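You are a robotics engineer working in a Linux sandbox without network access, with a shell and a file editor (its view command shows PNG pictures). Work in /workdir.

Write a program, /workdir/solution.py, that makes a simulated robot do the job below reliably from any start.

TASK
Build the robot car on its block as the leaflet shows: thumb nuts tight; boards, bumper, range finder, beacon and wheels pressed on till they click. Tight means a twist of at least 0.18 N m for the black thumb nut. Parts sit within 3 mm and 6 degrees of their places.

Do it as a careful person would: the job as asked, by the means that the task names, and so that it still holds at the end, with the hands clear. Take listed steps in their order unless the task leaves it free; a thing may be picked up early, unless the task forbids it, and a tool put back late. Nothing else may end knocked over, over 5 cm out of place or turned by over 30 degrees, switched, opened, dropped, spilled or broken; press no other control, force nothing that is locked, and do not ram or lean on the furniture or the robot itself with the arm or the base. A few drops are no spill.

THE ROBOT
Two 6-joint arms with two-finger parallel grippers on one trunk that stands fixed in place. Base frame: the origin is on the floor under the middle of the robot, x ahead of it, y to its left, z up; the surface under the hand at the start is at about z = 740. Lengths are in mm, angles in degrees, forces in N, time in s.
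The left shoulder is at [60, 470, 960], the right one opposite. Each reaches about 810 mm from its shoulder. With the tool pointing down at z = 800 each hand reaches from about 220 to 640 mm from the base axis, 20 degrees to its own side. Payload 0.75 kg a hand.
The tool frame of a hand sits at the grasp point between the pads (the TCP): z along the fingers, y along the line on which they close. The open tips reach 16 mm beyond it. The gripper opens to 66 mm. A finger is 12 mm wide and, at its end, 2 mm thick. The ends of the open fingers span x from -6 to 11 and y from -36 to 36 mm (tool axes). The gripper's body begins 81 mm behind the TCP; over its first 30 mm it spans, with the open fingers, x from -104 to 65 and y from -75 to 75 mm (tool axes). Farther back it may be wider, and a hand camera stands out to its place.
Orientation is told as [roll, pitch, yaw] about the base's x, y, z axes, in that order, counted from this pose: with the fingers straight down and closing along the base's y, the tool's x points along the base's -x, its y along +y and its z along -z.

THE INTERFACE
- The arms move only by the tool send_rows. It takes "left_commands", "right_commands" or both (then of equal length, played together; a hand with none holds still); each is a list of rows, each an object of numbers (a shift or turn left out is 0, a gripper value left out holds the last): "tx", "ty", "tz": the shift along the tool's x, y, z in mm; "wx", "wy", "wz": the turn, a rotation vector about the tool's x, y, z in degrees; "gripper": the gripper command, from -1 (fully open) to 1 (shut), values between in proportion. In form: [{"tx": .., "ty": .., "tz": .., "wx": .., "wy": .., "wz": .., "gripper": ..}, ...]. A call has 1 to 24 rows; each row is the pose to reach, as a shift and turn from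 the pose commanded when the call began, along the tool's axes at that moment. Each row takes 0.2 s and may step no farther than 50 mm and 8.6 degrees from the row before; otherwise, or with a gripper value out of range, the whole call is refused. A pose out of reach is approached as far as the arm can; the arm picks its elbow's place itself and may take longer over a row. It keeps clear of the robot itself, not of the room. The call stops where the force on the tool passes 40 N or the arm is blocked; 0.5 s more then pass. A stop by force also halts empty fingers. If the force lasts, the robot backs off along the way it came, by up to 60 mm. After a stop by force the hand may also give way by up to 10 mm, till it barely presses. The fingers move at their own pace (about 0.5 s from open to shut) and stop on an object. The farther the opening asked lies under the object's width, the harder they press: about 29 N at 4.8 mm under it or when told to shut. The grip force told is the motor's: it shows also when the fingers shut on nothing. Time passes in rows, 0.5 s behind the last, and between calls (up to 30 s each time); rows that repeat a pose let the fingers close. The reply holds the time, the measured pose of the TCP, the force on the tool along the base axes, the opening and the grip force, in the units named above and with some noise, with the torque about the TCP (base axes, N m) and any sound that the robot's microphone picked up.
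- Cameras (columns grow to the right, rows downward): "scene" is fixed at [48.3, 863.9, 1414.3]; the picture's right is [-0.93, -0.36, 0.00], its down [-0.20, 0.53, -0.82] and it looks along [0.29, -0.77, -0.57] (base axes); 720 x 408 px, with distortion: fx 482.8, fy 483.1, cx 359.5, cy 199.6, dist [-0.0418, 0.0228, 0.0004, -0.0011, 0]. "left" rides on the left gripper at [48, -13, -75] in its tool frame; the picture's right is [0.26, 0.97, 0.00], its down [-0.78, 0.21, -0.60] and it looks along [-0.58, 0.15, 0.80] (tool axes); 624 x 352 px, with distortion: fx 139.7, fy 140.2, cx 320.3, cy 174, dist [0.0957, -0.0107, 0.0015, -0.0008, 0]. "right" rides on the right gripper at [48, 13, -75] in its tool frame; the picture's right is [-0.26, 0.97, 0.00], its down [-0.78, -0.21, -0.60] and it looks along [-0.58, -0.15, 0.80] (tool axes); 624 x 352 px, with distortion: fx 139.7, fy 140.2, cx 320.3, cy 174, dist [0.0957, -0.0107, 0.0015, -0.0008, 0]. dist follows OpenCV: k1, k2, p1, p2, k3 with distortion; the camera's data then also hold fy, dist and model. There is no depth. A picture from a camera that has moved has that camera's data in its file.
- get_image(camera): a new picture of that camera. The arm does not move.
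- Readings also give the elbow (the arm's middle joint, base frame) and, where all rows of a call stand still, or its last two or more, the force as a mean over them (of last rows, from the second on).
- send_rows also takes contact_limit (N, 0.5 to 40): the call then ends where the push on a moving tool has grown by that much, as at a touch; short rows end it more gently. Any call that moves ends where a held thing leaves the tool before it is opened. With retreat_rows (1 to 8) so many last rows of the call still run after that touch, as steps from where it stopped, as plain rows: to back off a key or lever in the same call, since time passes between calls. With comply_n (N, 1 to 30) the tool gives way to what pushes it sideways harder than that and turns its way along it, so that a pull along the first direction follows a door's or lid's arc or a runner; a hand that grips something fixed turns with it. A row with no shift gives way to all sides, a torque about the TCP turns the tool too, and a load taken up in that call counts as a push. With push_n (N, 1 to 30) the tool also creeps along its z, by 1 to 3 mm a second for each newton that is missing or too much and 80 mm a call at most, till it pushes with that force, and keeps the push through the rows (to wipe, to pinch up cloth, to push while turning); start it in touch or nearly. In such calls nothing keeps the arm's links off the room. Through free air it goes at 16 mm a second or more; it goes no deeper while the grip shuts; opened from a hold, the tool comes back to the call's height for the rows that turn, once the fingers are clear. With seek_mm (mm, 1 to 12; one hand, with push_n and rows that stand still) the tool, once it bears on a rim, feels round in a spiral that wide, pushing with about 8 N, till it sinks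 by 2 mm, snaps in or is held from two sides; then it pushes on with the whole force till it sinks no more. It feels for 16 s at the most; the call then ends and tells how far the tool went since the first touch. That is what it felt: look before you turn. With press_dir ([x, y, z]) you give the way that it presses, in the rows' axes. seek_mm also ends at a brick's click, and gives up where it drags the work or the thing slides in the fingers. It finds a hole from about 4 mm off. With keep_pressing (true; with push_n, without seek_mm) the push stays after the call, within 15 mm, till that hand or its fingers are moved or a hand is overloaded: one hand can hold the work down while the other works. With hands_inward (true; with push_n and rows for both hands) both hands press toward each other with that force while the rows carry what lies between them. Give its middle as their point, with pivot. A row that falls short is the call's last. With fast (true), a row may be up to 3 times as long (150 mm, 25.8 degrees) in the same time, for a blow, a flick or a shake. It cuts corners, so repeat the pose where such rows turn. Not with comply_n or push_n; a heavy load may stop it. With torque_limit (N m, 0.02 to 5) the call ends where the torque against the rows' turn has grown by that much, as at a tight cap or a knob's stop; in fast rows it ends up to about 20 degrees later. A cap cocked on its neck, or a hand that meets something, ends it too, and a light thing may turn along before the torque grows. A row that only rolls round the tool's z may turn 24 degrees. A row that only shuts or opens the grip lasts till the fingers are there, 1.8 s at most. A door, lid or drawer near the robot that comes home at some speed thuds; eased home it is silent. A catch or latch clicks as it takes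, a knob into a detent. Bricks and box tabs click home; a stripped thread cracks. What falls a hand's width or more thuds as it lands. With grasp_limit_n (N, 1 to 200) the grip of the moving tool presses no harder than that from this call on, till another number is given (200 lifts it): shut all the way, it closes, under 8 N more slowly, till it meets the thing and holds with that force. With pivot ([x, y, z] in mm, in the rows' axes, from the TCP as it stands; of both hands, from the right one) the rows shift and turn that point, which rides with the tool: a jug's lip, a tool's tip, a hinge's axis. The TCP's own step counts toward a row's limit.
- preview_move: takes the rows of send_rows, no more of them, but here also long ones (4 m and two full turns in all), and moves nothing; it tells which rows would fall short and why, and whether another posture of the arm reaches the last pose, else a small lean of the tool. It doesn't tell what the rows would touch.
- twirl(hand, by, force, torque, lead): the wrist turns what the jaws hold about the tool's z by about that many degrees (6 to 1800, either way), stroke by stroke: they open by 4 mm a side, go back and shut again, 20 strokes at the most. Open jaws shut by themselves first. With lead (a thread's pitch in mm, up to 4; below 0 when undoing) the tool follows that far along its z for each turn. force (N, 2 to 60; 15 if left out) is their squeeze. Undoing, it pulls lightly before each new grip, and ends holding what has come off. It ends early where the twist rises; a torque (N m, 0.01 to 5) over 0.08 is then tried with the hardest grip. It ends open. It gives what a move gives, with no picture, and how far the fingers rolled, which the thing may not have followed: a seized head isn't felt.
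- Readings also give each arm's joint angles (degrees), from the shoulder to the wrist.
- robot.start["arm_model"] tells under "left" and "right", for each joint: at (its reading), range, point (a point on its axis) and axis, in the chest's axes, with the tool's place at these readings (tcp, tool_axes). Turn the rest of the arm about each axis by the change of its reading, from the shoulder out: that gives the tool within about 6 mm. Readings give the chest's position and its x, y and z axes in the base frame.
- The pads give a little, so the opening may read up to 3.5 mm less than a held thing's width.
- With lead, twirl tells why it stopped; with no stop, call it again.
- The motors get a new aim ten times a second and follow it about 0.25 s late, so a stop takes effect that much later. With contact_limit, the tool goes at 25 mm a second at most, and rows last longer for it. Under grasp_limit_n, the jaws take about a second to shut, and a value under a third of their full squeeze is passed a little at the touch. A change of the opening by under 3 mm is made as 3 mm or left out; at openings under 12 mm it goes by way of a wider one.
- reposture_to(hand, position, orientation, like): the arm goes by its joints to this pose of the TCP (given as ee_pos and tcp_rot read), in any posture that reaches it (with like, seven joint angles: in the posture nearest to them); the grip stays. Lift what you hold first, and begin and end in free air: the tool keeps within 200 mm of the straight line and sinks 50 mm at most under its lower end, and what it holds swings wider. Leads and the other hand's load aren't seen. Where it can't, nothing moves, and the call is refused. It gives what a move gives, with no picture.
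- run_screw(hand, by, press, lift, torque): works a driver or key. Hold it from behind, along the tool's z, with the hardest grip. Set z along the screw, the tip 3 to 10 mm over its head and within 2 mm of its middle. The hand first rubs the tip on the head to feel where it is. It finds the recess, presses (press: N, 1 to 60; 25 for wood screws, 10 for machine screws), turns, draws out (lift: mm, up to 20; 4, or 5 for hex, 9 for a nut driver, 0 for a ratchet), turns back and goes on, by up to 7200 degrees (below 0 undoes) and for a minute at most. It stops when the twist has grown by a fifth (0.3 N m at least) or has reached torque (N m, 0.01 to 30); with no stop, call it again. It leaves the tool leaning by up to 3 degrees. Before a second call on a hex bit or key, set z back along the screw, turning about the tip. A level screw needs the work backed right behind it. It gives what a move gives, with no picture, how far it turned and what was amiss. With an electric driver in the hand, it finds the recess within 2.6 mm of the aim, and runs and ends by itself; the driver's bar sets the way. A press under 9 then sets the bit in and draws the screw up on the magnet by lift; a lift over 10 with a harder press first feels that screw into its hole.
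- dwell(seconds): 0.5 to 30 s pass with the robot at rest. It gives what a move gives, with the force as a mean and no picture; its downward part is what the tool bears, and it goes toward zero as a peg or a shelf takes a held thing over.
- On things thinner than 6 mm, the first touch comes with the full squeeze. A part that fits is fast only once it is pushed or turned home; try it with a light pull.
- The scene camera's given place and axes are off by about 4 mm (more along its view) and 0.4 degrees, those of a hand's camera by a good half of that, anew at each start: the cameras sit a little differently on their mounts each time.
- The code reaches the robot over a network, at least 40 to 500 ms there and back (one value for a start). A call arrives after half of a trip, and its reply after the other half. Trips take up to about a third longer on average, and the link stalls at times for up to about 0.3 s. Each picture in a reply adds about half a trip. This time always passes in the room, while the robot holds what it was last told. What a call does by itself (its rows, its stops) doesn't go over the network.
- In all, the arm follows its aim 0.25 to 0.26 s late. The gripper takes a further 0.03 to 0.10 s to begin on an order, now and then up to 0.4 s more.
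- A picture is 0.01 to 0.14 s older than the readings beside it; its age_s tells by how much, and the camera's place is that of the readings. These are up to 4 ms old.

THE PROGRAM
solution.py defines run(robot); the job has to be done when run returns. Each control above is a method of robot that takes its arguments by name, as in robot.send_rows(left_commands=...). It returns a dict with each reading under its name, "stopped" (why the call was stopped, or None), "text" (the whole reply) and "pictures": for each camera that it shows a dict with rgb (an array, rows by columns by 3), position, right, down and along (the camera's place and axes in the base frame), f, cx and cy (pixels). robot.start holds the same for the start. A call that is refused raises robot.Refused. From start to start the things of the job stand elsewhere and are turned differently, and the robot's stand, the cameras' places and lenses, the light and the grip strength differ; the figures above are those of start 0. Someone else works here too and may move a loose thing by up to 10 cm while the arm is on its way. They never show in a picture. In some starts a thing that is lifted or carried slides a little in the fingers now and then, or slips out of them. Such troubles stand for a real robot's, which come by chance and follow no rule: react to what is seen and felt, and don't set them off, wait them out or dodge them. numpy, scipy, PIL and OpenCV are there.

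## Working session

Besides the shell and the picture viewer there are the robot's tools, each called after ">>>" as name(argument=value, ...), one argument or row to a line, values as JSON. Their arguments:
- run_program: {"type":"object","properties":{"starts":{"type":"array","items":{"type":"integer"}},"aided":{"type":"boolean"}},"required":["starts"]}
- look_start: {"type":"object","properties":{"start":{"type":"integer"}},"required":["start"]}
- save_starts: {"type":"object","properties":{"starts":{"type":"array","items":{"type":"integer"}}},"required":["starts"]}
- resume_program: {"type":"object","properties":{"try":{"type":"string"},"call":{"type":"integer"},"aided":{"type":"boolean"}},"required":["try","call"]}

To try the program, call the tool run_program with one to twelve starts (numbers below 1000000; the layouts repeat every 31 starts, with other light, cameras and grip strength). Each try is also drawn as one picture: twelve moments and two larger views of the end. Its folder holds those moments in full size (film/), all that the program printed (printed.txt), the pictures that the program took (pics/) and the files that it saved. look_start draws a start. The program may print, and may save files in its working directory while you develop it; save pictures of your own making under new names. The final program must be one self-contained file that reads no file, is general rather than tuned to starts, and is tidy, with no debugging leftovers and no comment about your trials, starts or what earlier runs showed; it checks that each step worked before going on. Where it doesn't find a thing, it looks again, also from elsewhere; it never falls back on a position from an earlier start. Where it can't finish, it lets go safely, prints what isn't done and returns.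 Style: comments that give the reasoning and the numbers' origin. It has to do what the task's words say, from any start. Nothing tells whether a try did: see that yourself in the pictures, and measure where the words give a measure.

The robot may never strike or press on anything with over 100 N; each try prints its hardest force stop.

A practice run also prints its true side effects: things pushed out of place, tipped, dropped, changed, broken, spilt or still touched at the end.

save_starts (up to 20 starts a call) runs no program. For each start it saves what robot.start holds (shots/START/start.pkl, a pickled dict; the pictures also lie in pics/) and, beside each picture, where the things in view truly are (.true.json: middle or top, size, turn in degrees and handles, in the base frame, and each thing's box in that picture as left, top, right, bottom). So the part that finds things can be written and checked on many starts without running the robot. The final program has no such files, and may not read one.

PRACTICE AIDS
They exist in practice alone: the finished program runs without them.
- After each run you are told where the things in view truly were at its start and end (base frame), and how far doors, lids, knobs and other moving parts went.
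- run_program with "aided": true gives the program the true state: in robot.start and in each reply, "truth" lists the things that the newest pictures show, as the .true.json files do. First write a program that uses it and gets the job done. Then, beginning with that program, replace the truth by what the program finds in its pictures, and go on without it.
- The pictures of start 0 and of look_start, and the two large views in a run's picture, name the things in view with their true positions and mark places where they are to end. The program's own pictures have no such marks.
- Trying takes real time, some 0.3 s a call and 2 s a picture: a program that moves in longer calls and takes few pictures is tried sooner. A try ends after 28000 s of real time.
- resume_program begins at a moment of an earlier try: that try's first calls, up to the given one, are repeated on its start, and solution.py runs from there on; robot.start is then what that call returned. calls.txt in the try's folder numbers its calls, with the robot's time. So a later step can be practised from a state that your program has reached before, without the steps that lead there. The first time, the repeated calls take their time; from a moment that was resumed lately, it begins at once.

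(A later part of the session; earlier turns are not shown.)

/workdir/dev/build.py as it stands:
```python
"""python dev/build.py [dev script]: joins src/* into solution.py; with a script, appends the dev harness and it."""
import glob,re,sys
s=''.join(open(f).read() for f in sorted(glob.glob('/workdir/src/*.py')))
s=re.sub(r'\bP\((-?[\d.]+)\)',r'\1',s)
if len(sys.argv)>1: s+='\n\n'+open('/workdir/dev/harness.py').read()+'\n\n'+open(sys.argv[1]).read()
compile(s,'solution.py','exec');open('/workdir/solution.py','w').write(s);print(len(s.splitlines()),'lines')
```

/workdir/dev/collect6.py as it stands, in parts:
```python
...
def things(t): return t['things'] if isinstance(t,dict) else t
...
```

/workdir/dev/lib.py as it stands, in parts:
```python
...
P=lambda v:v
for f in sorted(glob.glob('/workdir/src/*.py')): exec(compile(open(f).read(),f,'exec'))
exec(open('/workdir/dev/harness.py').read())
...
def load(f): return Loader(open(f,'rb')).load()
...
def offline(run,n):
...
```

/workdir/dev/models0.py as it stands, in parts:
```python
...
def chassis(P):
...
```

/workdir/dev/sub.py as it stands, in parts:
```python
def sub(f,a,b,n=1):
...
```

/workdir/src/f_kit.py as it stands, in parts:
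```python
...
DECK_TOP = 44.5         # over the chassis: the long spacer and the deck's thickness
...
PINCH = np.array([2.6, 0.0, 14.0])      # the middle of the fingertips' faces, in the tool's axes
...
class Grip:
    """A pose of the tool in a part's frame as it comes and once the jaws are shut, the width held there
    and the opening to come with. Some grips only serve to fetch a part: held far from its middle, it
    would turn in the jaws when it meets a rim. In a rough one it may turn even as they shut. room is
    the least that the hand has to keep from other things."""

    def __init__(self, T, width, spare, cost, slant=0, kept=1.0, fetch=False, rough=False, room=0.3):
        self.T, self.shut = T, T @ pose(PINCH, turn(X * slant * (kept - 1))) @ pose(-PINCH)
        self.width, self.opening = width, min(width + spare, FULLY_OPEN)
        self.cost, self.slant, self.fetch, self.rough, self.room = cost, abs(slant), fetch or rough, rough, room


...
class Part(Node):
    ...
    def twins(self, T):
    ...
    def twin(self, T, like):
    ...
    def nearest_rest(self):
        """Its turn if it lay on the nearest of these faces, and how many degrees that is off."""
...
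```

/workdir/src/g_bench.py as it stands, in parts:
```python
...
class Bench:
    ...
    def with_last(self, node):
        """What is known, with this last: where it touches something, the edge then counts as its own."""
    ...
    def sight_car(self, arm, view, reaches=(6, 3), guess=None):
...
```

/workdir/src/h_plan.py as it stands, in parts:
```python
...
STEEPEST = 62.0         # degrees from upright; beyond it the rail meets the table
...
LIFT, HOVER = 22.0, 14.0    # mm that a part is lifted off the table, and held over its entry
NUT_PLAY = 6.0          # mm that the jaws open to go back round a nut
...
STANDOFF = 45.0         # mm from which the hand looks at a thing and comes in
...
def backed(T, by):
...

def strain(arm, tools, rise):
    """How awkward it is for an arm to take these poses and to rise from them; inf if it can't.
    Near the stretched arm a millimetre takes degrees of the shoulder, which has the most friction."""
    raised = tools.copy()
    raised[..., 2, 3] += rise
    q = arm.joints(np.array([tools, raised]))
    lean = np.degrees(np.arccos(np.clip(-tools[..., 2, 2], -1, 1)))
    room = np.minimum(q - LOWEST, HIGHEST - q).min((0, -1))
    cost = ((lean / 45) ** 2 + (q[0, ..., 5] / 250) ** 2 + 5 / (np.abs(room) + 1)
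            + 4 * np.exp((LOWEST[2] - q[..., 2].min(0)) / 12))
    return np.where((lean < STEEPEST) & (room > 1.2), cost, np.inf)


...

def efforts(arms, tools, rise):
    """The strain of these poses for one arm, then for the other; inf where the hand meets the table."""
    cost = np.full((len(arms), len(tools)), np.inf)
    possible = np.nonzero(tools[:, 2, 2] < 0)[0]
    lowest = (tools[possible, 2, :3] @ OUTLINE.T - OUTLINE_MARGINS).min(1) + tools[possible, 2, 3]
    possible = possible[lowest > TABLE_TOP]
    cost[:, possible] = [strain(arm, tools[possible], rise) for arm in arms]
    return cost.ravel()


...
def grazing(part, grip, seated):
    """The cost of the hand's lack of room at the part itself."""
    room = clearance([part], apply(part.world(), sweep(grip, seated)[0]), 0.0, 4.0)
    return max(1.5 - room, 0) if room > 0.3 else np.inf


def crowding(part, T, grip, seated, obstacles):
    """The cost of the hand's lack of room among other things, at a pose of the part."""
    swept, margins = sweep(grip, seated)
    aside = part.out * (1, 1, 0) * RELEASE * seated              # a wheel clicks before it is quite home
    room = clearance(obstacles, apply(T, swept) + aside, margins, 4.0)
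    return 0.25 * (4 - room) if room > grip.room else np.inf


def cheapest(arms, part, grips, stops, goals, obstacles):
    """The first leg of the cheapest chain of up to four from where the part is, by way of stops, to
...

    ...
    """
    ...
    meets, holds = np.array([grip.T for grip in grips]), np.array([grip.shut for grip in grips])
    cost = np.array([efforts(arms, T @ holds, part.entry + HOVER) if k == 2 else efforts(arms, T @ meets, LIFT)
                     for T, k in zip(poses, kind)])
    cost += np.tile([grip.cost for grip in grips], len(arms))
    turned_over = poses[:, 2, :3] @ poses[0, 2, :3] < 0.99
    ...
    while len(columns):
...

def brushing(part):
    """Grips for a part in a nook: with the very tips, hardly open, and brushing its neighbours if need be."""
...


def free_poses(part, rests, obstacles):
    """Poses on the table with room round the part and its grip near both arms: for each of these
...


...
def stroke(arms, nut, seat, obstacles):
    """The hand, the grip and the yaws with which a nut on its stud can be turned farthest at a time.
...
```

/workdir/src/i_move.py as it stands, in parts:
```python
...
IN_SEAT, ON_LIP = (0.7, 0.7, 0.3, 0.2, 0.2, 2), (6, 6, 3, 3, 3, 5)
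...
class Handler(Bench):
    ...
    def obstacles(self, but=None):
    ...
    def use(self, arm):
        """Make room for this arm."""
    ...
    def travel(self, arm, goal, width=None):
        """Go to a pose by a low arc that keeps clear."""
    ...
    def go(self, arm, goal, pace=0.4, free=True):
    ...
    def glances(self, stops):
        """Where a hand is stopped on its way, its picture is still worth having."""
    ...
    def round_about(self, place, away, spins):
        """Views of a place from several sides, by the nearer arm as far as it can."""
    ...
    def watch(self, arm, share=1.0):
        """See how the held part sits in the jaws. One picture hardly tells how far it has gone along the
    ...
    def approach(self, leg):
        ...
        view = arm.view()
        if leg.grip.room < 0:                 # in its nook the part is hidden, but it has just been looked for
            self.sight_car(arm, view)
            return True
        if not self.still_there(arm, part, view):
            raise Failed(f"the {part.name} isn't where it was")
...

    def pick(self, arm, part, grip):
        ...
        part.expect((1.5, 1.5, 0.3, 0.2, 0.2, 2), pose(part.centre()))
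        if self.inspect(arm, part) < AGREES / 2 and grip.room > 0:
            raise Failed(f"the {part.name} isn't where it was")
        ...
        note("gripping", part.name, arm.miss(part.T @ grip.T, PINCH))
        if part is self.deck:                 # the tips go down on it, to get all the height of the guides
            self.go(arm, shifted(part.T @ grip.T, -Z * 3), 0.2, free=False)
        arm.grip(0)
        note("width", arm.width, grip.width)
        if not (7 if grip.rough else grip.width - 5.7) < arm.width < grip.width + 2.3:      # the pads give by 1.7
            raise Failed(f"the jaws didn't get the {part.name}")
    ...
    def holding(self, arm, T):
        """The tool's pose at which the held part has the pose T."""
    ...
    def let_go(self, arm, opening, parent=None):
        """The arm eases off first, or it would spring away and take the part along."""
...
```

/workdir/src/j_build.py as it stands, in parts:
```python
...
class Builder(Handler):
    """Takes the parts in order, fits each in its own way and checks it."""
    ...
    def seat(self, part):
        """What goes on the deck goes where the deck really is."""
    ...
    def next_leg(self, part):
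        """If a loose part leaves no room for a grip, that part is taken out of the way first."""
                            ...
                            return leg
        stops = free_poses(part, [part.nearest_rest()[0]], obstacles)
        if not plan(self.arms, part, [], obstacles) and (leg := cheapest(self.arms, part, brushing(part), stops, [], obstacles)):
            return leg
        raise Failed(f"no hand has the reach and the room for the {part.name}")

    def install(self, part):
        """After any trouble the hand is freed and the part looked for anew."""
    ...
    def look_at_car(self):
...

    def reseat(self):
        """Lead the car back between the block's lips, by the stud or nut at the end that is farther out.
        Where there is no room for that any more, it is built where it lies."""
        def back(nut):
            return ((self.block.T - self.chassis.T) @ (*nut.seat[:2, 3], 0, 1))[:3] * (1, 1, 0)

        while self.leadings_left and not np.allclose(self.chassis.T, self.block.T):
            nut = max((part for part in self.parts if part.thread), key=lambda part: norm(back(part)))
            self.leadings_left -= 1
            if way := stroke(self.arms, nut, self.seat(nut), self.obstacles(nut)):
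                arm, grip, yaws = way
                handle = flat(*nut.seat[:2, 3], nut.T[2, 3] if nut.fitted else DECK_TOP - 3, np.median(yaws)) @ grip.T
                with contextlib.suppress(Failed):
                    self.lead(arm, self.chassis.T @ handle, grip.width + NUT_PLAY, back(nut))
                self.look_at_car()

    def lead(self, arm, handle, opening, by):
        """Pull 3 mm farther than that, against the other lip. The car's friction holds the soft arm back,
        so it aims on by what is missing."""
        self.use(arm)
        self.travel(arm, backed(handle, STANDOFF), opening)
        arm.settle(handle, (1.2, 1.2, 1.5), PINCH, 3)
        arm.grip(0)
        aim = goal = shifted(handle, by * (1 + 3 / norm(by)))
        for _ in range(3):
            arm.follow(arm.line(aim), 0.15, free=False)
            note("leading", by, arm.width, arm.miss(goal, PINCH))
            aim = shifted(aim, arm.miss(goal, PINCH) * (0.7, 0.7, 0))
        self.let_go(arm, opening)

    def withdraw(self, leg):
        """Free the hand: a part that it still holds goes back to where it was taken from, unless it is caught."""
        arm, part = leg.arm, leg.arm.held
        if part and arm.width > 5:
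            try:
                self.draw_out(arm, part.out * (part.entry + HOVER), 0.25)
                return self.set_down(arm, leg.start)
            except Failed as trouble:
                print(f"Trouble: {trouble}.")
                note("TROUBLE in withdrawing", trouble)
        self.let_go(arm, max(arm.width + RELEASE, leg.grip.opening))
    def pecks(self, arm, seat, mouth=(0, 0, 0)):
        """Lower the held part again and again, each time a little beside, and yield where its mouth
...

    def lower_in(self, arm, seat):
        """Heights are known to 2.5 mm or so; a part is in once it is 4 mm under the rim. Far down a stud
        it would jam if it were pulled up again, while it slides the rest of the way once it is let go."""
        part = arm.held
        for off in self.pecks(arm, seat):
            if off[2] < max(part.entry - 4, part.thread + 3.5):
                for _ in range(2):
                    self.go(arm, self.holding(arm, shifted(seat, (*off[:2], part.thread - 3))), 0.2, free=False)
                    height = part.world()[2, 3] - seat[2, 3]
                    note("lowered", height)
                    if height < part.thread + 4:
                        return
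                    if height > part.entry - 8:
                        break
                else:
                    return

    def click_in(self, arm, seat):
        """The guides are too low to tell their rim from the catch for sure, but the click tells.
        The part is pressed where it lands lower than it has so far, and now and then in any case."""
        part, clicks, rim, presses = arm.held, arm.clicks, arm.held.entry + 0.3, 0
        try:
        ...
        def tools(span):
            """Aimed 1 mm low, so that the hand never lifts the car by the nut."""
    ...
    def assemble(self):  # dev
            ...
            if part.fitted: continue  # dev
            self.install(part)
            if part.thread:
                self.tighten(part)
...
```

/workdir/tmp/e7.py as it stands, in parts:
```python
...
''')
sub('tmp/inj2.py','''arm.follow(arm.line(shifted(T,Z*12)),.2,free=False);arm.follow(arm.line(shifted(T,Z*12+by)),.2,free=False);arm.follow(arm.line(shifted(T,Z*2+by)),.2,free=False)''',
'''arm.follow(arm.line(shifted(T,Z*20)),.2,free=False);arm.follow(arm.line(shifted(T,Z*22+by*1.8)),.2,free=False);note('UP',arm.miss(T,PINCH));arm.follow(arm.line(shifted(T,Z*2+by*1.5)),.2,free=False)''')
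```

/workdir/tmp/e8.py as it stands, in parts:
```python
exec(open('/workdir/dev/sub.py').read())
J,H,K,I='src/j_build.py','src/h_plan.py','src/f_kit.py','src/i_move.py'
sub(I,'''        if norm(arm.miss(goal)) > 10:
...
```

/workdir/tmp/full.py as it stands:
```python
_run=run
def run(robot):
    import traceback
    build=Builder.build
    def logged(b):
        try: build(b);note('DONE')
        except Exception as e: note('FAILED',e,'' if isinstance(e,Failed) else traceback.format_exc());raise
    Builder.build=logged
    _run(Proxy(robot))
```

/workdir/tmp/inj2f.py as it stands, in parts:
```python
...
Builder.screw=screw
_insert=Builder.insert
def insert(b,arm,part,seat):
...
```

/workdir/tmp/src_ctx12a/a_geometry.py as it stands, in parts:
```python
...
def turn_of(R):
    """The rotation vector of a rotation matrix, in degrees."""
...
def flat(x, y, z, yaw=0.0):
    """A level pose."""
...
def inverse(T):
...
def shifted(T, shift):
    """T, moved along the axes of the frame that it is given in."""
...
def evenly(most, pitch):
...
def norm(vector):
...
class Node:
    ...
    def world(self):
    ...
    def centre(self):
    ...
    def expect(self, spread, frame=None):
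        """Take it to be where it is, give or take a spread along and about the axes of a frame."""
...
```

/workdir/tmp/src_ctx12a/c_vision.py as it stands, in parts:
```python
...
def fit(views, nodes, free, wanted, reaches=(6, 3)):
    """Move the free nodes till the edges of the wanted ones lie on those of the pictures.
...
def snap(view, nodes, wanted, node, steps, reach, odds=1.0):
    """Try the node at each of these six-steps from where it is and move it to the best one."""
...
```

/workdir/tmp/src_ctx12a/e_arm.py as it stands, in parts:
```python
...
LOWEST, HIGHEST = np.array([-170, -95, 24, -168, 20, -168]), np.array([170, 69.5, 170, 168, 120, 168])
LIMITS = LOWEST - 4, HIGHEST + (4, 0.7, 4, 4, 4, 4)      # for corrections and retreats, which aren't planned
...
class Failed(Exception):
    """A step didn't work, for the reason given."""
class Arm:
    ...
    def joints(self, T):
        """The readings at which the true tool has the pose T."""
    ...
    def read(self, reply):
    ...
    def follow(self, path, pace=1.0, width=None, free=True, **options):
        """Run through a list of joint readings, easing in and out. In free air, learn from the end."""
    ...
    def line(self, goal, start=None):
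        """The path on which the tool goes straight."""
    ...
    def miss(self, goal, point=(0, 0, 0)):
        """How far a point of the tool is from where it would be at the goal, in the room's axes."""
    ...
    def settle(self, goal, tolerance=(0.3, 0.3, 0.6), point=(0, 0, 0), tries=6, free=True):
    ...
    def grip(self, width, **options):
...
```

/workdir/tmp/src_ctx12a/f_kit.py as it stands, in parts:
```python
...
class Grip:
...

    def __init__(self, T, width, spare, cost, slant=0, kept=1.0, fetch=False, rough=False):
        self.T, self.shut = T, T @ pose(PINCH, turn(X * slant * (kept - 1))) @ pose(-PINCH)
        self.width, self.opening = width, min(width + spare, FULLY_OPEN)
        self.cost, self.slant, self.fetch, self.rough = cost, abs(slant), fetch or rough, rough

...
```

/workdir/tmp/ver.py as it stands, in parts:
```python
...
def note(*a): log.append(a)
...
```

```bash
cd /workdir && cat > tmp/e9.py <<'E'
exec(open('/workdir/dev/sub.py').read())
J,H,K,I='src/j_build.py','src/h_plan.py','src/f_kit.py','src/i_move.py'
import re
def cut(f,a,b):
    s=open('/workdir/'+f).read();i=s.index(a);j=s.index(b,i);open('/workdir/'+f,'w').write(s[:i]+s[j:])
# no brushing
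sub(K,', rough=False, room=0.3):',', rough=False):')
sub(K,'self.rough, self.room = cost, abs(slant), fetch or rough, rough, room','self.rough = cost, abs(slant), fetch or rough, rough')
sub(K,''' room is
    the least that the hand has to keep from other things."""''','"""')
sub(H,'if room > grip.room else','if room > 0.3 else')
cut(H,'def brushing(','def free_poses(')
cut(J,'        stops = free_poses(part, [part.nearest_rest()[0]], obstacles)','        raise Failed(f"no hand has the reach')
cut(I,'        if leg.grip.room < 0:','        if not self.still_there')
sub(I,' and grip.room > 0:',':')
# the last centimetre of reach
sub(H,'''def strain(arm, tools, rise):
    """How awkward it is for an arm to take these poses and to rise from them; inf if it can't.
    Near the stretched arm a millimetre takes degrees of the shoulder, which has the most friction."""''',
'''def strain(arm, tools, rise, at_limit=np.inf):
    """How awkward it is for an arm to take these poses and to rise from them; inf if it can't. Near the
    stretched arm a millimetre takes degrees of the shoulder, which has the most friction. at_limit is the
    price of using up the room that is left for corrections, which adds a centimetre to the reach."""''')
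sub(H,'''    room = np.minimum(q - LOWEST, HIGHEST - q).min((0, -1))
''','''    room, slack = (np.minimum(q - low, high - q).min((0, -1)) for low, high in ((LOWEST, HIGHEST), LIMITS))
''')
sub(H,'''    return np.where((lean < STEEPEST) & (room > 1.2), cost, np.inf)
''','''    return np.where((lean < STEEPEST) & (slack > 0.3), cost + np.where(room > 1.2, 0, at_limit - 5 * slack), np.inf)
''')
sub(H,'def efforts(arms, tools, rise):','def efforts(arms, tools, rise, at_limit=np.inf):')
sub(H,'strain(arm, tools[possible], rise)','strain(arm, tools[possible], rise, at_limit)')
sub(H,'''    cost = np.array([efforts(arms, T @ holds, part.entry + HOVER) if k == 2 else efforts(arms, T @ meets, LIFT)
                     for T, k in zip(poses, kind)])
''','''    cost = np.array([efforts(arms, T @ meets, LIFT, at_limit=40) for T in starts]
                    + [efforts(arms, T @ meets, LIFT) for T in stops]
                    + [efforts(arms, T @ holds, part.entry + HOVER) for T in goals])
''')
# lower_in
cut(J,'    def lower_in(','    def click_in(')
sub(J,'    def click_in(','''    def lower_in(self, arm, seat):
        """Heights are known to 2.5 mm or so; a part is in once it is 4 mm under the rim. If it sticks on a
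        stud, pulling it up would lift the car, while it slides the rest of the way once it is let go."""
        part = arm.held

        def height():
            return part.world()[2, 3] - seat[2, 3]

        for off in self.pecks(arm, seat):
            if off[2] < max(part.entry - 4, part.thread + 3.5):
                home = shifted(seat, (*off[:2], part.thread - 3))
                self.go(arm, self.holding(arm, home), 0.2, free=False)
                note("lowered", height())
                if height() < part.thread + 4:
                    return
                self.watch(arm)               # it may have slid up in the jaws instead
                note("seen at", height())
                if height() < part.entry - 4:
                    return self.go(arm, self.holding(arm, home), 0.2, free=False)

    def click_in(''')
# lead / straighten
cut(J,'    def reseat(','    def withdraw(')
sub(J,'    def withdraw(','''    def reseat(self):
        """Lead the car back between the block's lips and 3 mm on, by the stud or nut at the end that is
        farther out. Where there is no room for that any more, it is built where it lies."""
        def back(nut):
            return ((self.block.T - self.chassis.T) @ (*nut.seat[:2, 3], 0, 1))[:3] * (1, 1, 0)

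        while self.leadings_left and not np.allclose(self.chassis.T, self.block.T):
            nut = max((part for part in self.parts if part.thread), key=lambda part: norm(back(part)))
            self.leadings_left -= 1
            if way := stroke(self.arms, nut, self.seat(nut), self.obstacles(nut)):
                (arm, grip, yaws), height = way, nut.T[2, 3] if nut.fitted else DECK_TOP - 3
                handle = self.chassis.T @ flat(*nut.seat[:2, 3], height, np.median(yaws)) @ grip.T
                self.lead(arm, handle, shifted(handle, back(nut) * (1 + 3 / norm(back(nut)))), grip.width + NUT_PLAY)
                self.look_at_car()

    def straighten(self, clamp):
        """The clamp turns freely on its stud till the nut is tight, and the deck is going to cover it."""
        for _ in range(4):
            views = [e.view for e in self.glances(self.round_about(clamp.centre(), 90, (-120, 0, 120)))]
            for view in views[:1]:
                snap(view, self.with_last(clamp), [clamp], clamp, np.outer(evenly(20, 2), np.eye(6)[5]), 28)
            clamp.expect(np.multiply(IN_SEAT, (1, 1, 1, 1, 1, 3)))
            fit(views, self.with_last(clamp), [clamp], [clamp])
            seats, angle = clamp.twins(self.seat(clamp)), clamp.off(self.seat(clamp))[1]
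            note("clamp", angle)
            if angle < 2.5 or not (leg := cheapest(self.arms, clamp, clamp.grips, [], seats, self.obstacles(clamp))):
                break
            self.lead(leg.arm, leg.start @ leg.grip.T, clamp.twin(leg.end, leg.start) @ leg.grip.T, leg.grip.opening)
        if angle > 6:
            self.done.remove(clamp)

    def lead(self, arm, handle, goal, opening):
        """Move something without lifting it; a look has to tell what came of it. Its friction holds the
        soft arm back, so that aims on by what is missing."""
        with contextlib.suppress(Failed):
            self.use(arm)
            self.travel(arm, backed(handle, STANDOFF), opening)
            self.sight_car(arm, arm.view())
            arm.settle(handle, (1.2, 1.2, 1.5), PINCH, 3)
            arm.grip(0)
            aim = goal
            for _ in range(3):
                arm.follow(arm.line(aim), 0.15, free=False)
                note("leading", arm.width, goal[:3, 3] - handle[:3, 3], arm.miss(goal, PINCH))
                aim = shifted(aim, arm.miss(goal, PINCH).clip(-6, 6) * (0.7, 0.7, 0))
            self.let_go(arm, opening)

    def withdraw(''')
sub(J,'''            self.install(part)
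            if part.thread:''','''            if part is self.deck:
                self.reseat()
                self.straighten(self.part("motor clamp"))
            self.install(part)
            if part.thread:''')
E
python tmp/e9.py; cat > tmp/t.py <<'E'
exec(open('/workdir/dev/lib.py').read())
b=offline('066_start37',int(re.findall(r'checkpoint (\d+)',open('runs/066_start37/notes.txt').read())[-1]))
p=b.part('right motor');T=p.T
for d in (60,75,89,97,104):
    p.T=shifted(T,(d,-11,0));t=time.time()
    try: l=b.next_leg(p);print(d,l.part.name,l.arm.side,l.cost,l.grip.rough,l.last,l.arm.joints(l.start@l.grip.T),time.time()-t)
    except Failed as e: print(d,e,time.time()-t)
E
python tmp/t.py; python -c "
import pickle;m=pickle.load(open('/workdir/shots/0/start.pkl','rb'))['arm_model']['right'];print(m['range'])"
```

```text
60 right motor right 19.636899554823174 False True [ 42.41  65.7   54.61 -71.61  28.45  95.05] 0.7252535820007324
75 right motor right 43.88919494513551 True False [ 32.77  67.9   42.49  10.14  28.93 -17.46] 1.0854172706604004
89 right motor right 76.01254897282178 True False [ 35.88  68.9   43.63 -22.62  22.16  25.37] 1.0934889316558838
97 no hand has the reach and the room for the right motor 15.586946725845337
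104 no hand has the reach and the room for the right motor 15.494430303573608
[[-175.0, 175.0], [-104.0, 70.0], [0.0, 0.0], [2.0, 178.0], [-175.0, 175.0], [-105.0, 126.0], [-175.0, 175.0]]
```

```bash
cd /workdir && python - <<'E'
s=open('tmp/inj2.py').read();i=s.index('_insert=')
open('tmp/inj2.py','w').write(s[:i]+'''_straighten=Builder.straighten
def straighten(b,clamp):
    if K in (53,68):
        leg=cheapest(b.arms,clamp,clamp.grips,[],clamp.twins(b.seat(clamp)),b.obstacles(clamp))
        b.lead(leg.arm,leg.start@leg.grip.T,leg.start@flat(0,0,0,9 if K==53 else -9)@leg.grip.T,leg.grip.opening);note('TURNED')
    _straighten(b,clamp)
Builder.straighten=straighten
''')
E
sed -i 's/K==37/K==68/' tmp/inj2.py; cat tmp/inj2.py tmp/full.py > tmp/inj2f.py; python dev/build.py tmp/inj2f.py; cp -r src tmp/src_ctx13a
```

```text
2792 lines
```

>>> run_program(
  starts=[68,53,43,44,45],
)

```text
start 68: the program ran to its end; ended at 669 s after 336 calls; force stops 0; side effects: none; picture: runs/067_start68/film.png
truly, at the start (base frame, mm): drive motor middle [662.0, 201.0, 751.0], turned -172.0 degrees; drive motor middle [607.0, -60.0, 751.0], turned -3.0 degrees; motor clamp middle [504.0, 213.0, 749.0], turned -55.0 degrees; cell pack middle [517.0, 329.0, 755.0], turned 46.0 degrees; short spacer middle [515.0, -46.0, 746.0], turned -110.0 degrees; long spacer middle [378.0, 178.0, 760.0], turned 81.0 degrees; car deck middle [512.0, -326.0, 771.0], turned -90.0 degrees; purple battery middle [571.0, 187.0, 763.0], turned -92.0 degrees; kit wheel middle [615.0, 270.0, 773.0], turned 101.0 degrees; kit wheel middle [703.0, -163.0, 773.0], turned 93.0 degrees; driver board middle [570.0, 401.0, 755.0], turned 93.0 degrees; bumper middle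 [653.0, 139.0, 750.0], turned 6.0 degrees; black thumb nut middle [416.0, -60.0, 747.0], turned 28.0 degrees; black thumb nut middle [427.0, 258.0, 747.0], turned -111.0 degrees; kit breadboard middle [353.0, 82.0, 745.0], turned -45.0 degrees; controller board middle [509.0, -150.0, 750.0], turned -152.0 degrees
truly, at the end (base frame, mm): drive motor middle [620.0, 95.0, 795.0], turned 163.0 degrees; drive motor middle [620.0, 4.0, 795.0], turned 24.0 degrees; motor clamp middle [638.0, 49.0, 810.0], turned 89.0 degrees; cell pack middle [568.0, 49.0, 799.0], turned -90.0 degrees; short spacer middle [637.0, 49.0, 817.0], turned -38.0 degrees; long spacer middle [488.0, 50.0, 804.0], turned 32.0 degrees; car deck middle [512.0, -326.0, 771.0], turned -90.0 degrees; purple battery middle [571.0, 187.0, 763.0], turned -92.0 degrees; kit wheel middle [615.0, 270.0, 773.0], turned 101.0 degrees; kit wheel middle [703.0, -163.0, 773.0], turned 93.0 degrees; driver board middle [521.0, 49.0, 799.0], turned -89.0 degrees; bumper middle [458.0, 50.0, 794.0], turned -91.0 degrees; black thumb nut middle [416.0, -60.0, 747.0], turned 28.0 degrees; controller board middle [509.0, -150.0, 750.0], turned -152.0 degrees; range finder middle [341.0, -133.0, 749.0], turned 109.0 degrees; beacon middle [523.0, -236.0, 749.0], turned 142.0 degrees
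Trouble: the bumper isn't where it was.
Stopped: 'NoneType' object has no attribute 'arm'.
Not done: deck, front nut, rear nut, controller board, breadboard, battery, beacon, range finder, left wheel, right wheel.

start 53: the program ran to its end; ended at 2414 s after 1023 calls; force stops 0; side effects: none; picture: runs/067_start53/film.png
truly, at the start (base frame, mm): drive motor middle [530.0, 115.0, 751.0], turned 179.0 degrees; drive motor middle [563.0, -133.0, 751.0], turned 12.0 degrees; motor clamp middle [357.0, 139.0, 749.0], turned -8.0 degrees; cell pack middle [406.0, 318.0, 755.0], turned 121.0 degrees; short spacer middle [664.0, 228.0, 746.0], turned 141.0 degrees; long spacer middle [678.0, 294.0, 760.0], turned -2.0 degrees; car deck middle [589.0, -403.0, 771.0], turned -98.0 degrees; purple battery middle [447.0, 125.0, 763.0], turned -39.0 degrees; kit wheel middle [539.0, 211.0, 773.0], turned 51.0 degrees; kit wheel middle [621.0, -197.0, 773.0], turned 84.0 degrees; driver board middle [428.0, 437.0, 755.0], turned 45.0 degrees; bumper middle [288.0, -14.0, 750.0], turned -141.0 degrees; black thumb nut middle [416.0, -311.0, 747.0], turned 159.0 degrees; black thumb nut middle [655.0, -66.0, 747.0], turned 67.0 degrees; kit breadboard middle [461.0, -159.0, 745.0], turned -97.0 degrees; controller board middle [492.0, -261.0, 750.0], turned 171.0 degrees
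truly, at the end (base frame, mm): drive motor middle [570.0, 45.0, 795.0], turned -11.0 degrees; drive motor middle [569.0, -44.0, 795.0], turned 170.0 degrees; motor clamp middle [587.0, 0.0, 809.0], turned 94.0 degrees; cell pack middle [517.0, 1.0, 799.0], turned -90.0 degrees; long spacer middle [437.0, 1.0, 804.0], turned -13.0 degrees; car deck middle [511.0, 1.0, 834.0], turned -90.0 degrees; purple battery middle [613.0, 1.0, 850.0], turned 90.0 degrees; kit wheel middle [591.0, 70.0, 795.0], turned -180.0 degrees; kit wheel middle [591.0, -69.0, 795.0], turned 0.0 degrees; driver board middle [471.0, 1.0, 799.0], turned -90.0 degrees; bumper middle [408.0, 1.0, 794.0], turned -91.0 degrees; black thumb nut middle [587.0, 1.0, 834.0], turned -34.0 degrees; black thumb nut middle [437.0, 1.0, 835.0], turned 65.0 degrees; kit breadboard middle [476.0, 1.0, 832.0], turned -90.0 degrees; controller board middle [539.0, 0.0, 837.0], turned -90.0 degrees; range finder middle [408.0, 1.0, 842.0], turned -89.0 degrees
Trouble: the jaws didn't get the short spacer.
The front nut took a twist of 0.29 N m.
The rear nut took a twist of 0.40 N m.
The car is built.

start 43: the program ran to its end; ended at 2506 s after 1164 calls; force stops 0; side effects: none; picture: runs/067_start43/film.png
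truly, at the start (base frame, mm): drive motor middle [579.0, 55.0, 751.0], turned -165.0 degrees; drive motor middle [630.0, -149.0, 751.0], turned 20.0 degrees; motor clamp middle [289.0, -56.0, 749.0], turned -19.0 degrees; cell pack middle [470.0, 410.0, 755.0], turned 56.0 degrees; short spacer middle [423.0, 112.0, 746.0], turned -160.0 degrees; long spacer middle [545.0, 214.0, 760.0], turned 107.0 degrees; car deck middle [556.0, -420.0, 771.0], turned -85.0 degrees; purple battery middle [453.0, 212.0, 763.0], turned -177.0 degrees; kit wheel middle [629.0, 166.0, 773.0], turned 93.0 degrees; kit wheel middle [601.0, -254.0, 773.0], turned 86.0 degrees; driver board middle [540.0, 315.0, 755.0], turned -67.0 degrees; bumper middle [312.0, 173.0, 750.0], turned 32.0 degrees; black thumb nut middle [545.0, -173.0, 747.0], turned 177.0 degrees; black thumb nut middle [453.0, -161.0, 747.0], turned 166.0 degrees; kit breadboard middle [312.0, -231.0, 745.0], turned 166.0 degrees; controller board middle [455.0, -278.0, 750.0], turned -91.0 degrees
truly, at the end (base frame, mm): drive motor middle [569.0, -5.0, 795.0], turned 17.0 degrees; drive motor middle [569.0, -95.0, 795.0], turned 168.0 degrees; motor clamp middle [587.0, -50.0, 809.0], turned 91.0 degrees; cell pack middle [517.0, -50.0, 799.0], turned -90.0 degrees; car deck middle [511.0, -49.0, 834.0], turned -90.0 degrees; purple battery middle [613.0, -49.0, 850.0], turned 90.0 degrees; kit wheel middle [591.0, 20.0, 795.0], turned 179.0 degrees; kit wheel middle [590.0, -119.0, 795.0], turned 180.0 degrees; bumper middle [408.0, -49.0, 794.0], turned -91.0 degrees; black thumb nut middle [587.0, -50.0, 834.0], turned -8.0 degrees; black thumb nut middle [437.0, -50.0, 835.0], turned 29.0 degrees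; kit breadboard middle [476.0, -49.0, 832.0], turned -90.0 degrees; controller board middle [539.0, -50.0, 837.0], turned -90.0 degrees; range finder middle [408.0, -49.0, 842.0], turned -90.0 degrees; beacon middle [437.0, -79.0, 844.0], turned 50.0 degrees; car chassis middle [512.0, -50.0, 802.0], turned -90.0 degrees
Trouble: no hand has the reach and the room for the driver board.
The front nut took a twist of 0.28 N m.
The rear nut took a twist of 0.39 N m.
Trouble: the range finder isn't where it was.
Trouble: the right wheel doesn't show where it should be in the jaws.
Trouble: the right wheel doesn't show where it should be in the jaws.
Trouble: the right wheel doesn't show where it should be in the jaws.
Trouble: the right wheel fell out of the jaws.
The car is built.

start 44: the program ran to its end; ended at 1904 s after 902 calls; force stops 0; side effects: none; picture: runs/067_start44/film.png
truly, at the start (base frame, mm): drive motor middle [513.0, 59.0, 751.0], turned 178.0 degrees; drive motor middle [578.0, -150.0, 751.0], turned -15.0 degrees; motor clamp middle [292.0, 198.0, 749.0], turned 126.0 degrees; cell pack middle [619.0, 240.0, 755.0], turned 126.0 degrees; short spacer middle [504.0, 276.0, 746.0], turned -1.0 degrees; long spacer middle [587.0, 35.0, 760.0], turned 55.0 degrees; car deck middle [598.0, -390.0, 771.0], turned -101.0 degrees; purple battery middle [405.0, 78.0, 763.0], turned -66.0 degrees; kit wheel middle [540.0, 152.0, 773.0], turned 95.0 degrees; kit wheel middle [598.0, -254.0, 773.0], turned 85.0 degrees; driver board middle [441.0, 254.0, 755.0], turned 82.0 degrees; bumper middle [332.0, 285.0, 750.0], turned 0.0 degrees; black thumb nut middle [281.0, -228.0, 747.0], turned 39.0 degrees; black thumb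 nut middle [286.0, -339.0, 747.0], turned -162.0 degrees; kit breadboard middle [446.0, -187.0, 745.0], turned 53.0 degrees; controller board middle [283.0, -142.0, 750.0], turned 135.0 degrees
truly, at the end (base frame, mm): drive motor middle [569.0, -5.0, 795.0], turned 18.0 degrees; drive motor middle [569.0, -94.0, 795.0], turned 161.0 degrees; motor clamp middle [586.0, -49.0, 809.0], turned 89.0 degrees; cell pack middle [517.0, -50.0, 799.0], turned 90.0 degrees; car deck middle [512.0, -49.0, 834.0], turned -90.0 degrees; purple battery middle [613.0, -49.0, 850.0], turned -90.0 degrees; kit wheel middle [591.0, 20.0, 795.0], turned -180.0 degrees; kit wheel middle [590.0, -119.0, 795.0], turned 0.0 degrees; driver board middle [471.0, -50.0, 799.0], turned -91.0 degrees; bumper middle [408.0, -49.0, 794.0], turned -91.0 degrees; black thumb nut middle [587.0, -50.0, 834.0], turned 145.0 degrees; black thumb nut middle [437.0, -50.0, 835.0], turned -85.0 degrees; kit breadboard middle [476.0, -49.0, 832.0], turned -89.0 degrees; controller board middle [539.0, -50.0, 837.0], turned -90.0 degrees; range finder middle [408.0, -49.0, 842.0], turned -90.0 degrees; beacon middle [437.0, -79.0, 844.0], turned 179.0 degrees
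The front nut took a twist of 0.26 N m.
The rear nut took a twist of 0.35 N m.
The car is built.

start 45: the program ran to its end; ended at 1910 s after 812 calls; force stops 0; side effects: none; picture: runs/067_start45/film.png
truly, at the start (base frame, mm): drive motor middle [479.0, 241.0, 751.0], turned -165.0 degrees; drive motor middle [593.0, -70.0, 751.0], turned 14.0 degrees; motor clamp middle [288.0, 378.0, 749.0], turned -163.0 degrees; cell pack middle [362.0, 233.0, 755.0], turned -44.0 degrees; short spacer middle [521.0, 389.0, 746.0], turned 129.0 degrees; long spacer middle [431.0, -83.0, 760.0], turned -150.0 degrees; car deck middle [550.0, -274.0, 771.0], turned -93.0 degrees; purple battery middle [570.0, 418.0, 763.0], turned 19.0 degrees; kit wheel middle [593.0, 286.0, 773.0], turned 92.0 degrees; kit wheel middle [583.0, -152.0, 773.0], turned 105.0 degrees; driver board middle [461.0, 308.0, 755.0], turned -8.0 degrees; bumper middle [495.0, 163.0, 750.0], turned 28.0 degrees; black thumb nut middle [376.0, -335.0, 747.0], turned 157.0 degrees; black thumb nut middle [415.0, 165.0, 747.0], turned -128.0 degrees; kit breadboard middle [486.0, -91.0, 745.0], turned -84.0 degrees; controller board middle [348.0, -97.0, 750.0], turned 77.0 degrees
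truly, at the end (base frame, mm): drive motor middle [569.0, 95.0, 795.0], turned 13.0 degrees; drive motor middle [569.0, 5.0, 795.0], turned 163.0 degrees; motor clamp middle [586.0, 50.0, 809.0], turned -91.0 degrees; cell pack middle [516.0, 51.0, 799.0], turned 90.0 degrees; car deck middle [512.0, 51.0, 834.0], turned -90.0 degrees; purple battery middle [613.0, 51.0, 850.0], turned 90.0 degrees; kit wheel middle [591.0, 120.0, 795.0], turned 180.0 degrees; kit wheel middle [591.0, -19.0, 795.0], turned 0.0 degrees; driver board middle [471.0, 51.0, 799.0], turned -89.0 degrees; bumper middle [408.0, 51.0, 794.0], turned -91.0 degrees; black thumb nut middle [437.0, 51.0, 835.0], turned 49.0 degrees; black thumb nut middle [587.0, 50.0, 834.0], turned -167.0 degrees; kit breadboard middle [476.0, 50.0, 832.0], turned -89.0 degrees; controller board middle [539.0, 50.0, 837.0], turned -91.0 degrees; range finder middle [408.0, 50.0, 842.0], turned -89.0 degrees; beacon middle [438.0, 20.0, 844.0], turned 169.0 degrees
The front nut took a twist of 0.30 N m.
The rear nut took a twist of 0.40 N m.
The car is built.
```

```bash
cd /workdir; grep -E "^clamp|^leading|TURNED|^seen at" runs/067*/notes.txt | cut -c10-130; echo; grep -vE "^examine|^find" runs/067_start43/notes.txt | sed -n '/checkpoint.*bumper/,/checkpoint.*driver/p' | grep -E "^leg|TROUBLE|lies|there" | cut -c1-130;  grep -vE "^examine|^find" runs/067_start43/notes.txt | sed -n '/checkpoint.*left wheel/,/checkpoint.*right wheel/p' | cut -c1-130 | grep -v "^chassis\|^gripping\|^there" | head -70
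```

```text
start43/notes.txt:clamp 0.22
start44/notes.txt:clamp 0.74
start45/notes.txt:seen at 18.13
start45/notes.txt:clamp 0.35
start53/notes.txt:leading 21.20 [-3.38 -0.48  0.  ] [-0.07 -0.02  0.73]
start53/notes.txt:leading 21.20 [-3.38 -0.48  0.  ] [-0.1   0.    0.41]
start53/notes.txt:leading 21.20 [-3.38 -0.48  0.  ] [-0.2   0.    0.41]
start53/notes.txt:TURNED
start53/notes.txt:clamp 12.63
start53/notes.txt:leading 21.20 [4.13 1.07 0.35] [ 0.28 -0.23  1.12]
start53/notes.txt:leading 21.20 [4.13 1.07 0.35] [ 0.18 -0.23  1.13]
start53/notes.txt:leading 21.20 [4.13 1.07 0.35] [-0.59  0.38 -0.22]
start53/notes.txt:clamp 3.10
start53/notes.txt:leading 21.20 [0.64 0.6  0.56] [ 0.79 -0.87  0.97]
start53/notes.txt:leading 21.20 [0.64 0.6  0.56] [ 0.21 -0.23  1.06]
start53/notes.txt:leading 21.20 [0.64 0.6  0.56] [-0.19  0.15  0.81]
start53/notes.txt:clamp 3.46
start53/notes.txt:leading 21.20 [1.45 0.41 0.52] [-0.19 -0.65 -0.8 ]
start53/notes.txt:leading 21.20 [1.45 0.41 0.52] [-0.28 -0.68 -0.77]
start53/notes.txt:leading 21.20 [1.45 0.41 0.52] [ 0.5   0.03 -0.52]
start53/notes.txt:clamp 3.86
start53/notes.txt:leading 21.20 [0.92 0.37 0.61] [ 0.54 -0.41 -0.11]
start53/notes.txt:leading 21.20 [0.92 0.37 0.61] [ 0.47 -0.29 -0.11]
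start53/notes.txt:leading 21.20 [0.92 0.37 0.61] [-0.66 -0.35  0.02]
start68/notes.txt:    b.lead(leg.arm,leg.start@leg.grip.T,leg.start@flat(0,0,0,9 if K==53 else -9)@leg.grip.T,leg.grip.op

TROUBLE no hand has the reach and the room for the driver board
lies driver board True 0.98 [522. 325. 754.] [ 0. -0.  1.] -0.36
leg driver board left 9.26 True lean [36, 36] [0.  0.  5.5] slant 0 
there? driver board 0.45 else 0.24 1.59 8.20
== checkpoint 945 left wheel
spokes [0.51 0.32]
leg right wheel right 4.47 True lean [12, 24] [ 0.  0. 27.] slant 0 
  #954 see 0.85/86 block 0.29 tool [0.0 0.1 -0.1 -0.0 0.0 0.0] part [-0.0 0.2 0.0 -0.0 0.0 0.0]
  #956 see 0.82/92 block 0.30 tool [0.0 0.1 -0.2 -0.0 0.0 0.0] part [-0.1 0.3 0.1 -0.0 0.0 0.0]
width 25.50 25.40
SLID right wheel 0.37 [0.76 0.49] [ 1.69 -0.23  6.72 -0.02  9.33  0.45] 25.20
  #963 see 0.74/98 block 0.26 tool [0.0 -0.2 0.1 0.0 0.0 0.0] part [-0.0 -0.1 0.2 -0.0 -0.1 -0.2]
  #965 see 0.74/95 contr 0.40 tool [-0.4 0.2 -0.3 0.0 0.0 0.2] part [0.0 0.0 0.0 0.0 -0.1 -0.0]
  #967 see 0.71/88 contr 0.43 tool [-0.3 -0.1 -0.1 -0.0 -0.0 0.1] part [-0.0 0.0 0.0 0.0 -0.0 -0.0]
peck [0 0 0] [ 2.28 -1.15  5.19]
press 9 0 stopped in row 10 (right hand): the held thing left the tool [4.1, 4.1, -1.3]
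  #971 see 0.05/32 contr 0.44 tool [0.3 -0.8 -0.1 0.1 0.0 -0.0] part [0.1 -0.0 0.0 -0.0 0.0 0.0]
TROUBLE the right wheel doesn't show where it should be in the jaws
lies right wheel True 0.93 [ 573. -122.  758.] [ 0.14 -0.99  0.05] 1.25
spokes [0.56 0.58]
leg right wheel right 13.04 False lean [44, 54] [ 0.  0. 15.] slant 0 
  #997 see 0.32/170 block 0.42 tool [-0.1 0.2 -0.6 -0.1 -0.0 -0.0] part [0.1 0.0 -0.3 -0.0 -0.1 -0.0]
  #999 see 0.37/198 block 0.39 tool [0.2 0.1 -0.1 0.0 0.0 0.0] part [0.2 -0.0 -0.0 -0.0 -0.3 -0.1]
width 56.60 61.50
short by [0.19 2.94 5.24]
  #1004 see 0.04/185 block 0.41 tool [0.1 0.3 0.2 0.0 -0.0 0.0] part [0.1 0.2 -0.1 0.9 -0.1 0.1]
TROUBLE the right wheel doesn't show where it should be in the jaws
  #1007 see 0.05/197 block 0.40 tool [-0.1 -0.0 -0.4 0.0 -0.0 -0.0] part [0.1 0.0 0.2 -1.5 -0.1 0.1]
TROUBLE in withdrawing the right wheel doesn't show where it should be in the jaws
lies right wheel True 1.06 [ 567. -125.  753.] [-0. -1.  0.] 0.55
spokes [0.55 0.55]
leg right wheel right 12.70 False lean [36, 54] [ 0.  0. 15.] slant 0 
  #1033 see 0.36/161 block 0.43 tool [-0.3 0.1 -0.1 0.1 -0.1 0.0] part [0.0 0.0 -0.7 -0.0 -2.4 0.0]
  #1035 see 0.34/182 block 0.41 tool [-0.0 0.1 -0.2 0.0 -0.0 0.0] part [-0.1 0.0 -0.2 -0.0 0.0 -0.0]
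width 61.40 61.50
SLID right wheel 0.15 [0.42 0.32] [-2.5  -0.44 -0.41  0.2  11.94  0.16] 61.40
  #1040 see 0.44/152 block 0.42 tool [0.2 0.2 -0.0 0.0 0.0 0.0] part [-0.2 0.0 0.1 0.2 0.0 0.2]
travel right 0.46 0.60 -0.70 [ 561. -147.  786.] [293. -59. 819.]
TROUBLE the right wheel fell out of the jaws
lies right wheel True 0.93 [212. 100. 773.] [ 0. -0.  1.] 0.66
spokes [-0.33 -0.35]
leg right wheel right 5.63 True lean [6, 30] [ 0.  0. 27.] slant 0 
  #1126 see 0.57/99 block 0.00 tool [0.0 0.0 -0.1 -0.0 0.0 0.0] part [0.1 -0.0 0.1 0.0 -0.0 -0.0]
  #1128 see 0.56/119 block 0.00 tool [-0.0 -0.0 0.1 0.0 -0.0 0.0] part [-0.0 0.1 0.1 -0.0 0.0 0.1]
width 25.50 25.40
  #1138 see 0.59/115 block 0.00 tool [0.0 0.0 0.0 0.0 0.0 0.0] part [-0.9 -0.2 0.1 0.0 1.4 0.1]
  #1141 see 0.75/108 contr 0.34 tool [-0.2 -0.4 -0.4 -0.0 -0.0 0.1] part [-0.6 0.0 -0.1 0.0 0.9 -0.1]
  #1143 see 0.75/113 contr 0.33 tool [-0.1 -0.1 -0.2 0.0 0.0 0.0] part [-0.1 0.0 -0.0 0.0 0.1 -0.0]
peck [0 0 0] [ 1.41 -0.74  5.53]
press 9 0 None [2.5, -13.2, -2.5]
press 13 1 stopped in row 5 (right hand): the arm was blocked; the comm [-8.3, -8.6, -2.9]
  #1151 see 0.72/93 contr 0.44 tool [-0.8 0.3 0.4 0.1 -0.1 -0.0] part [0.5 0.1 0.1 -0.0 0.0 -0.3]
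car 0.45
== checkpoint 1151 right wheel
```

```bash
cd /workdir && cat > tmp/e10.py <<'E'
exec(open('/workdir/dev/sub.py').read())
J='src/j_build.py'
sub(J,'''            self.lead(leg.arm, leg.start @ leg.grip.T, clamp.twin(leg.end, leg.start) @ leg.grip.T, leg.grip.opening)
''','''            yaw = turn_of(inverse(leg.start) @ clamp.twin(leg.end, leg.start))[2]
            goal = leg.start @ flat(0, 0, 0, yaw + 2 * np.sign(yaw))      # it stays up to 4 degrees behind the pads
            self.lead(leg.arm, leg.start @ leg.grip.T, goal @ leg.grip.T, leg.grip.opening)
''')
sub('tmp/inj2.py','if K in (53,68):','if K in (47,):')
sub('tmp/inj2.py','K==68','K==48')
E
python tmp/e10.py; cat tmp/inj2.py tmp/full.py > tmp/inj2f.py; python dev/build.py tmp/inj2f.py
```

```text
2794 lines
```

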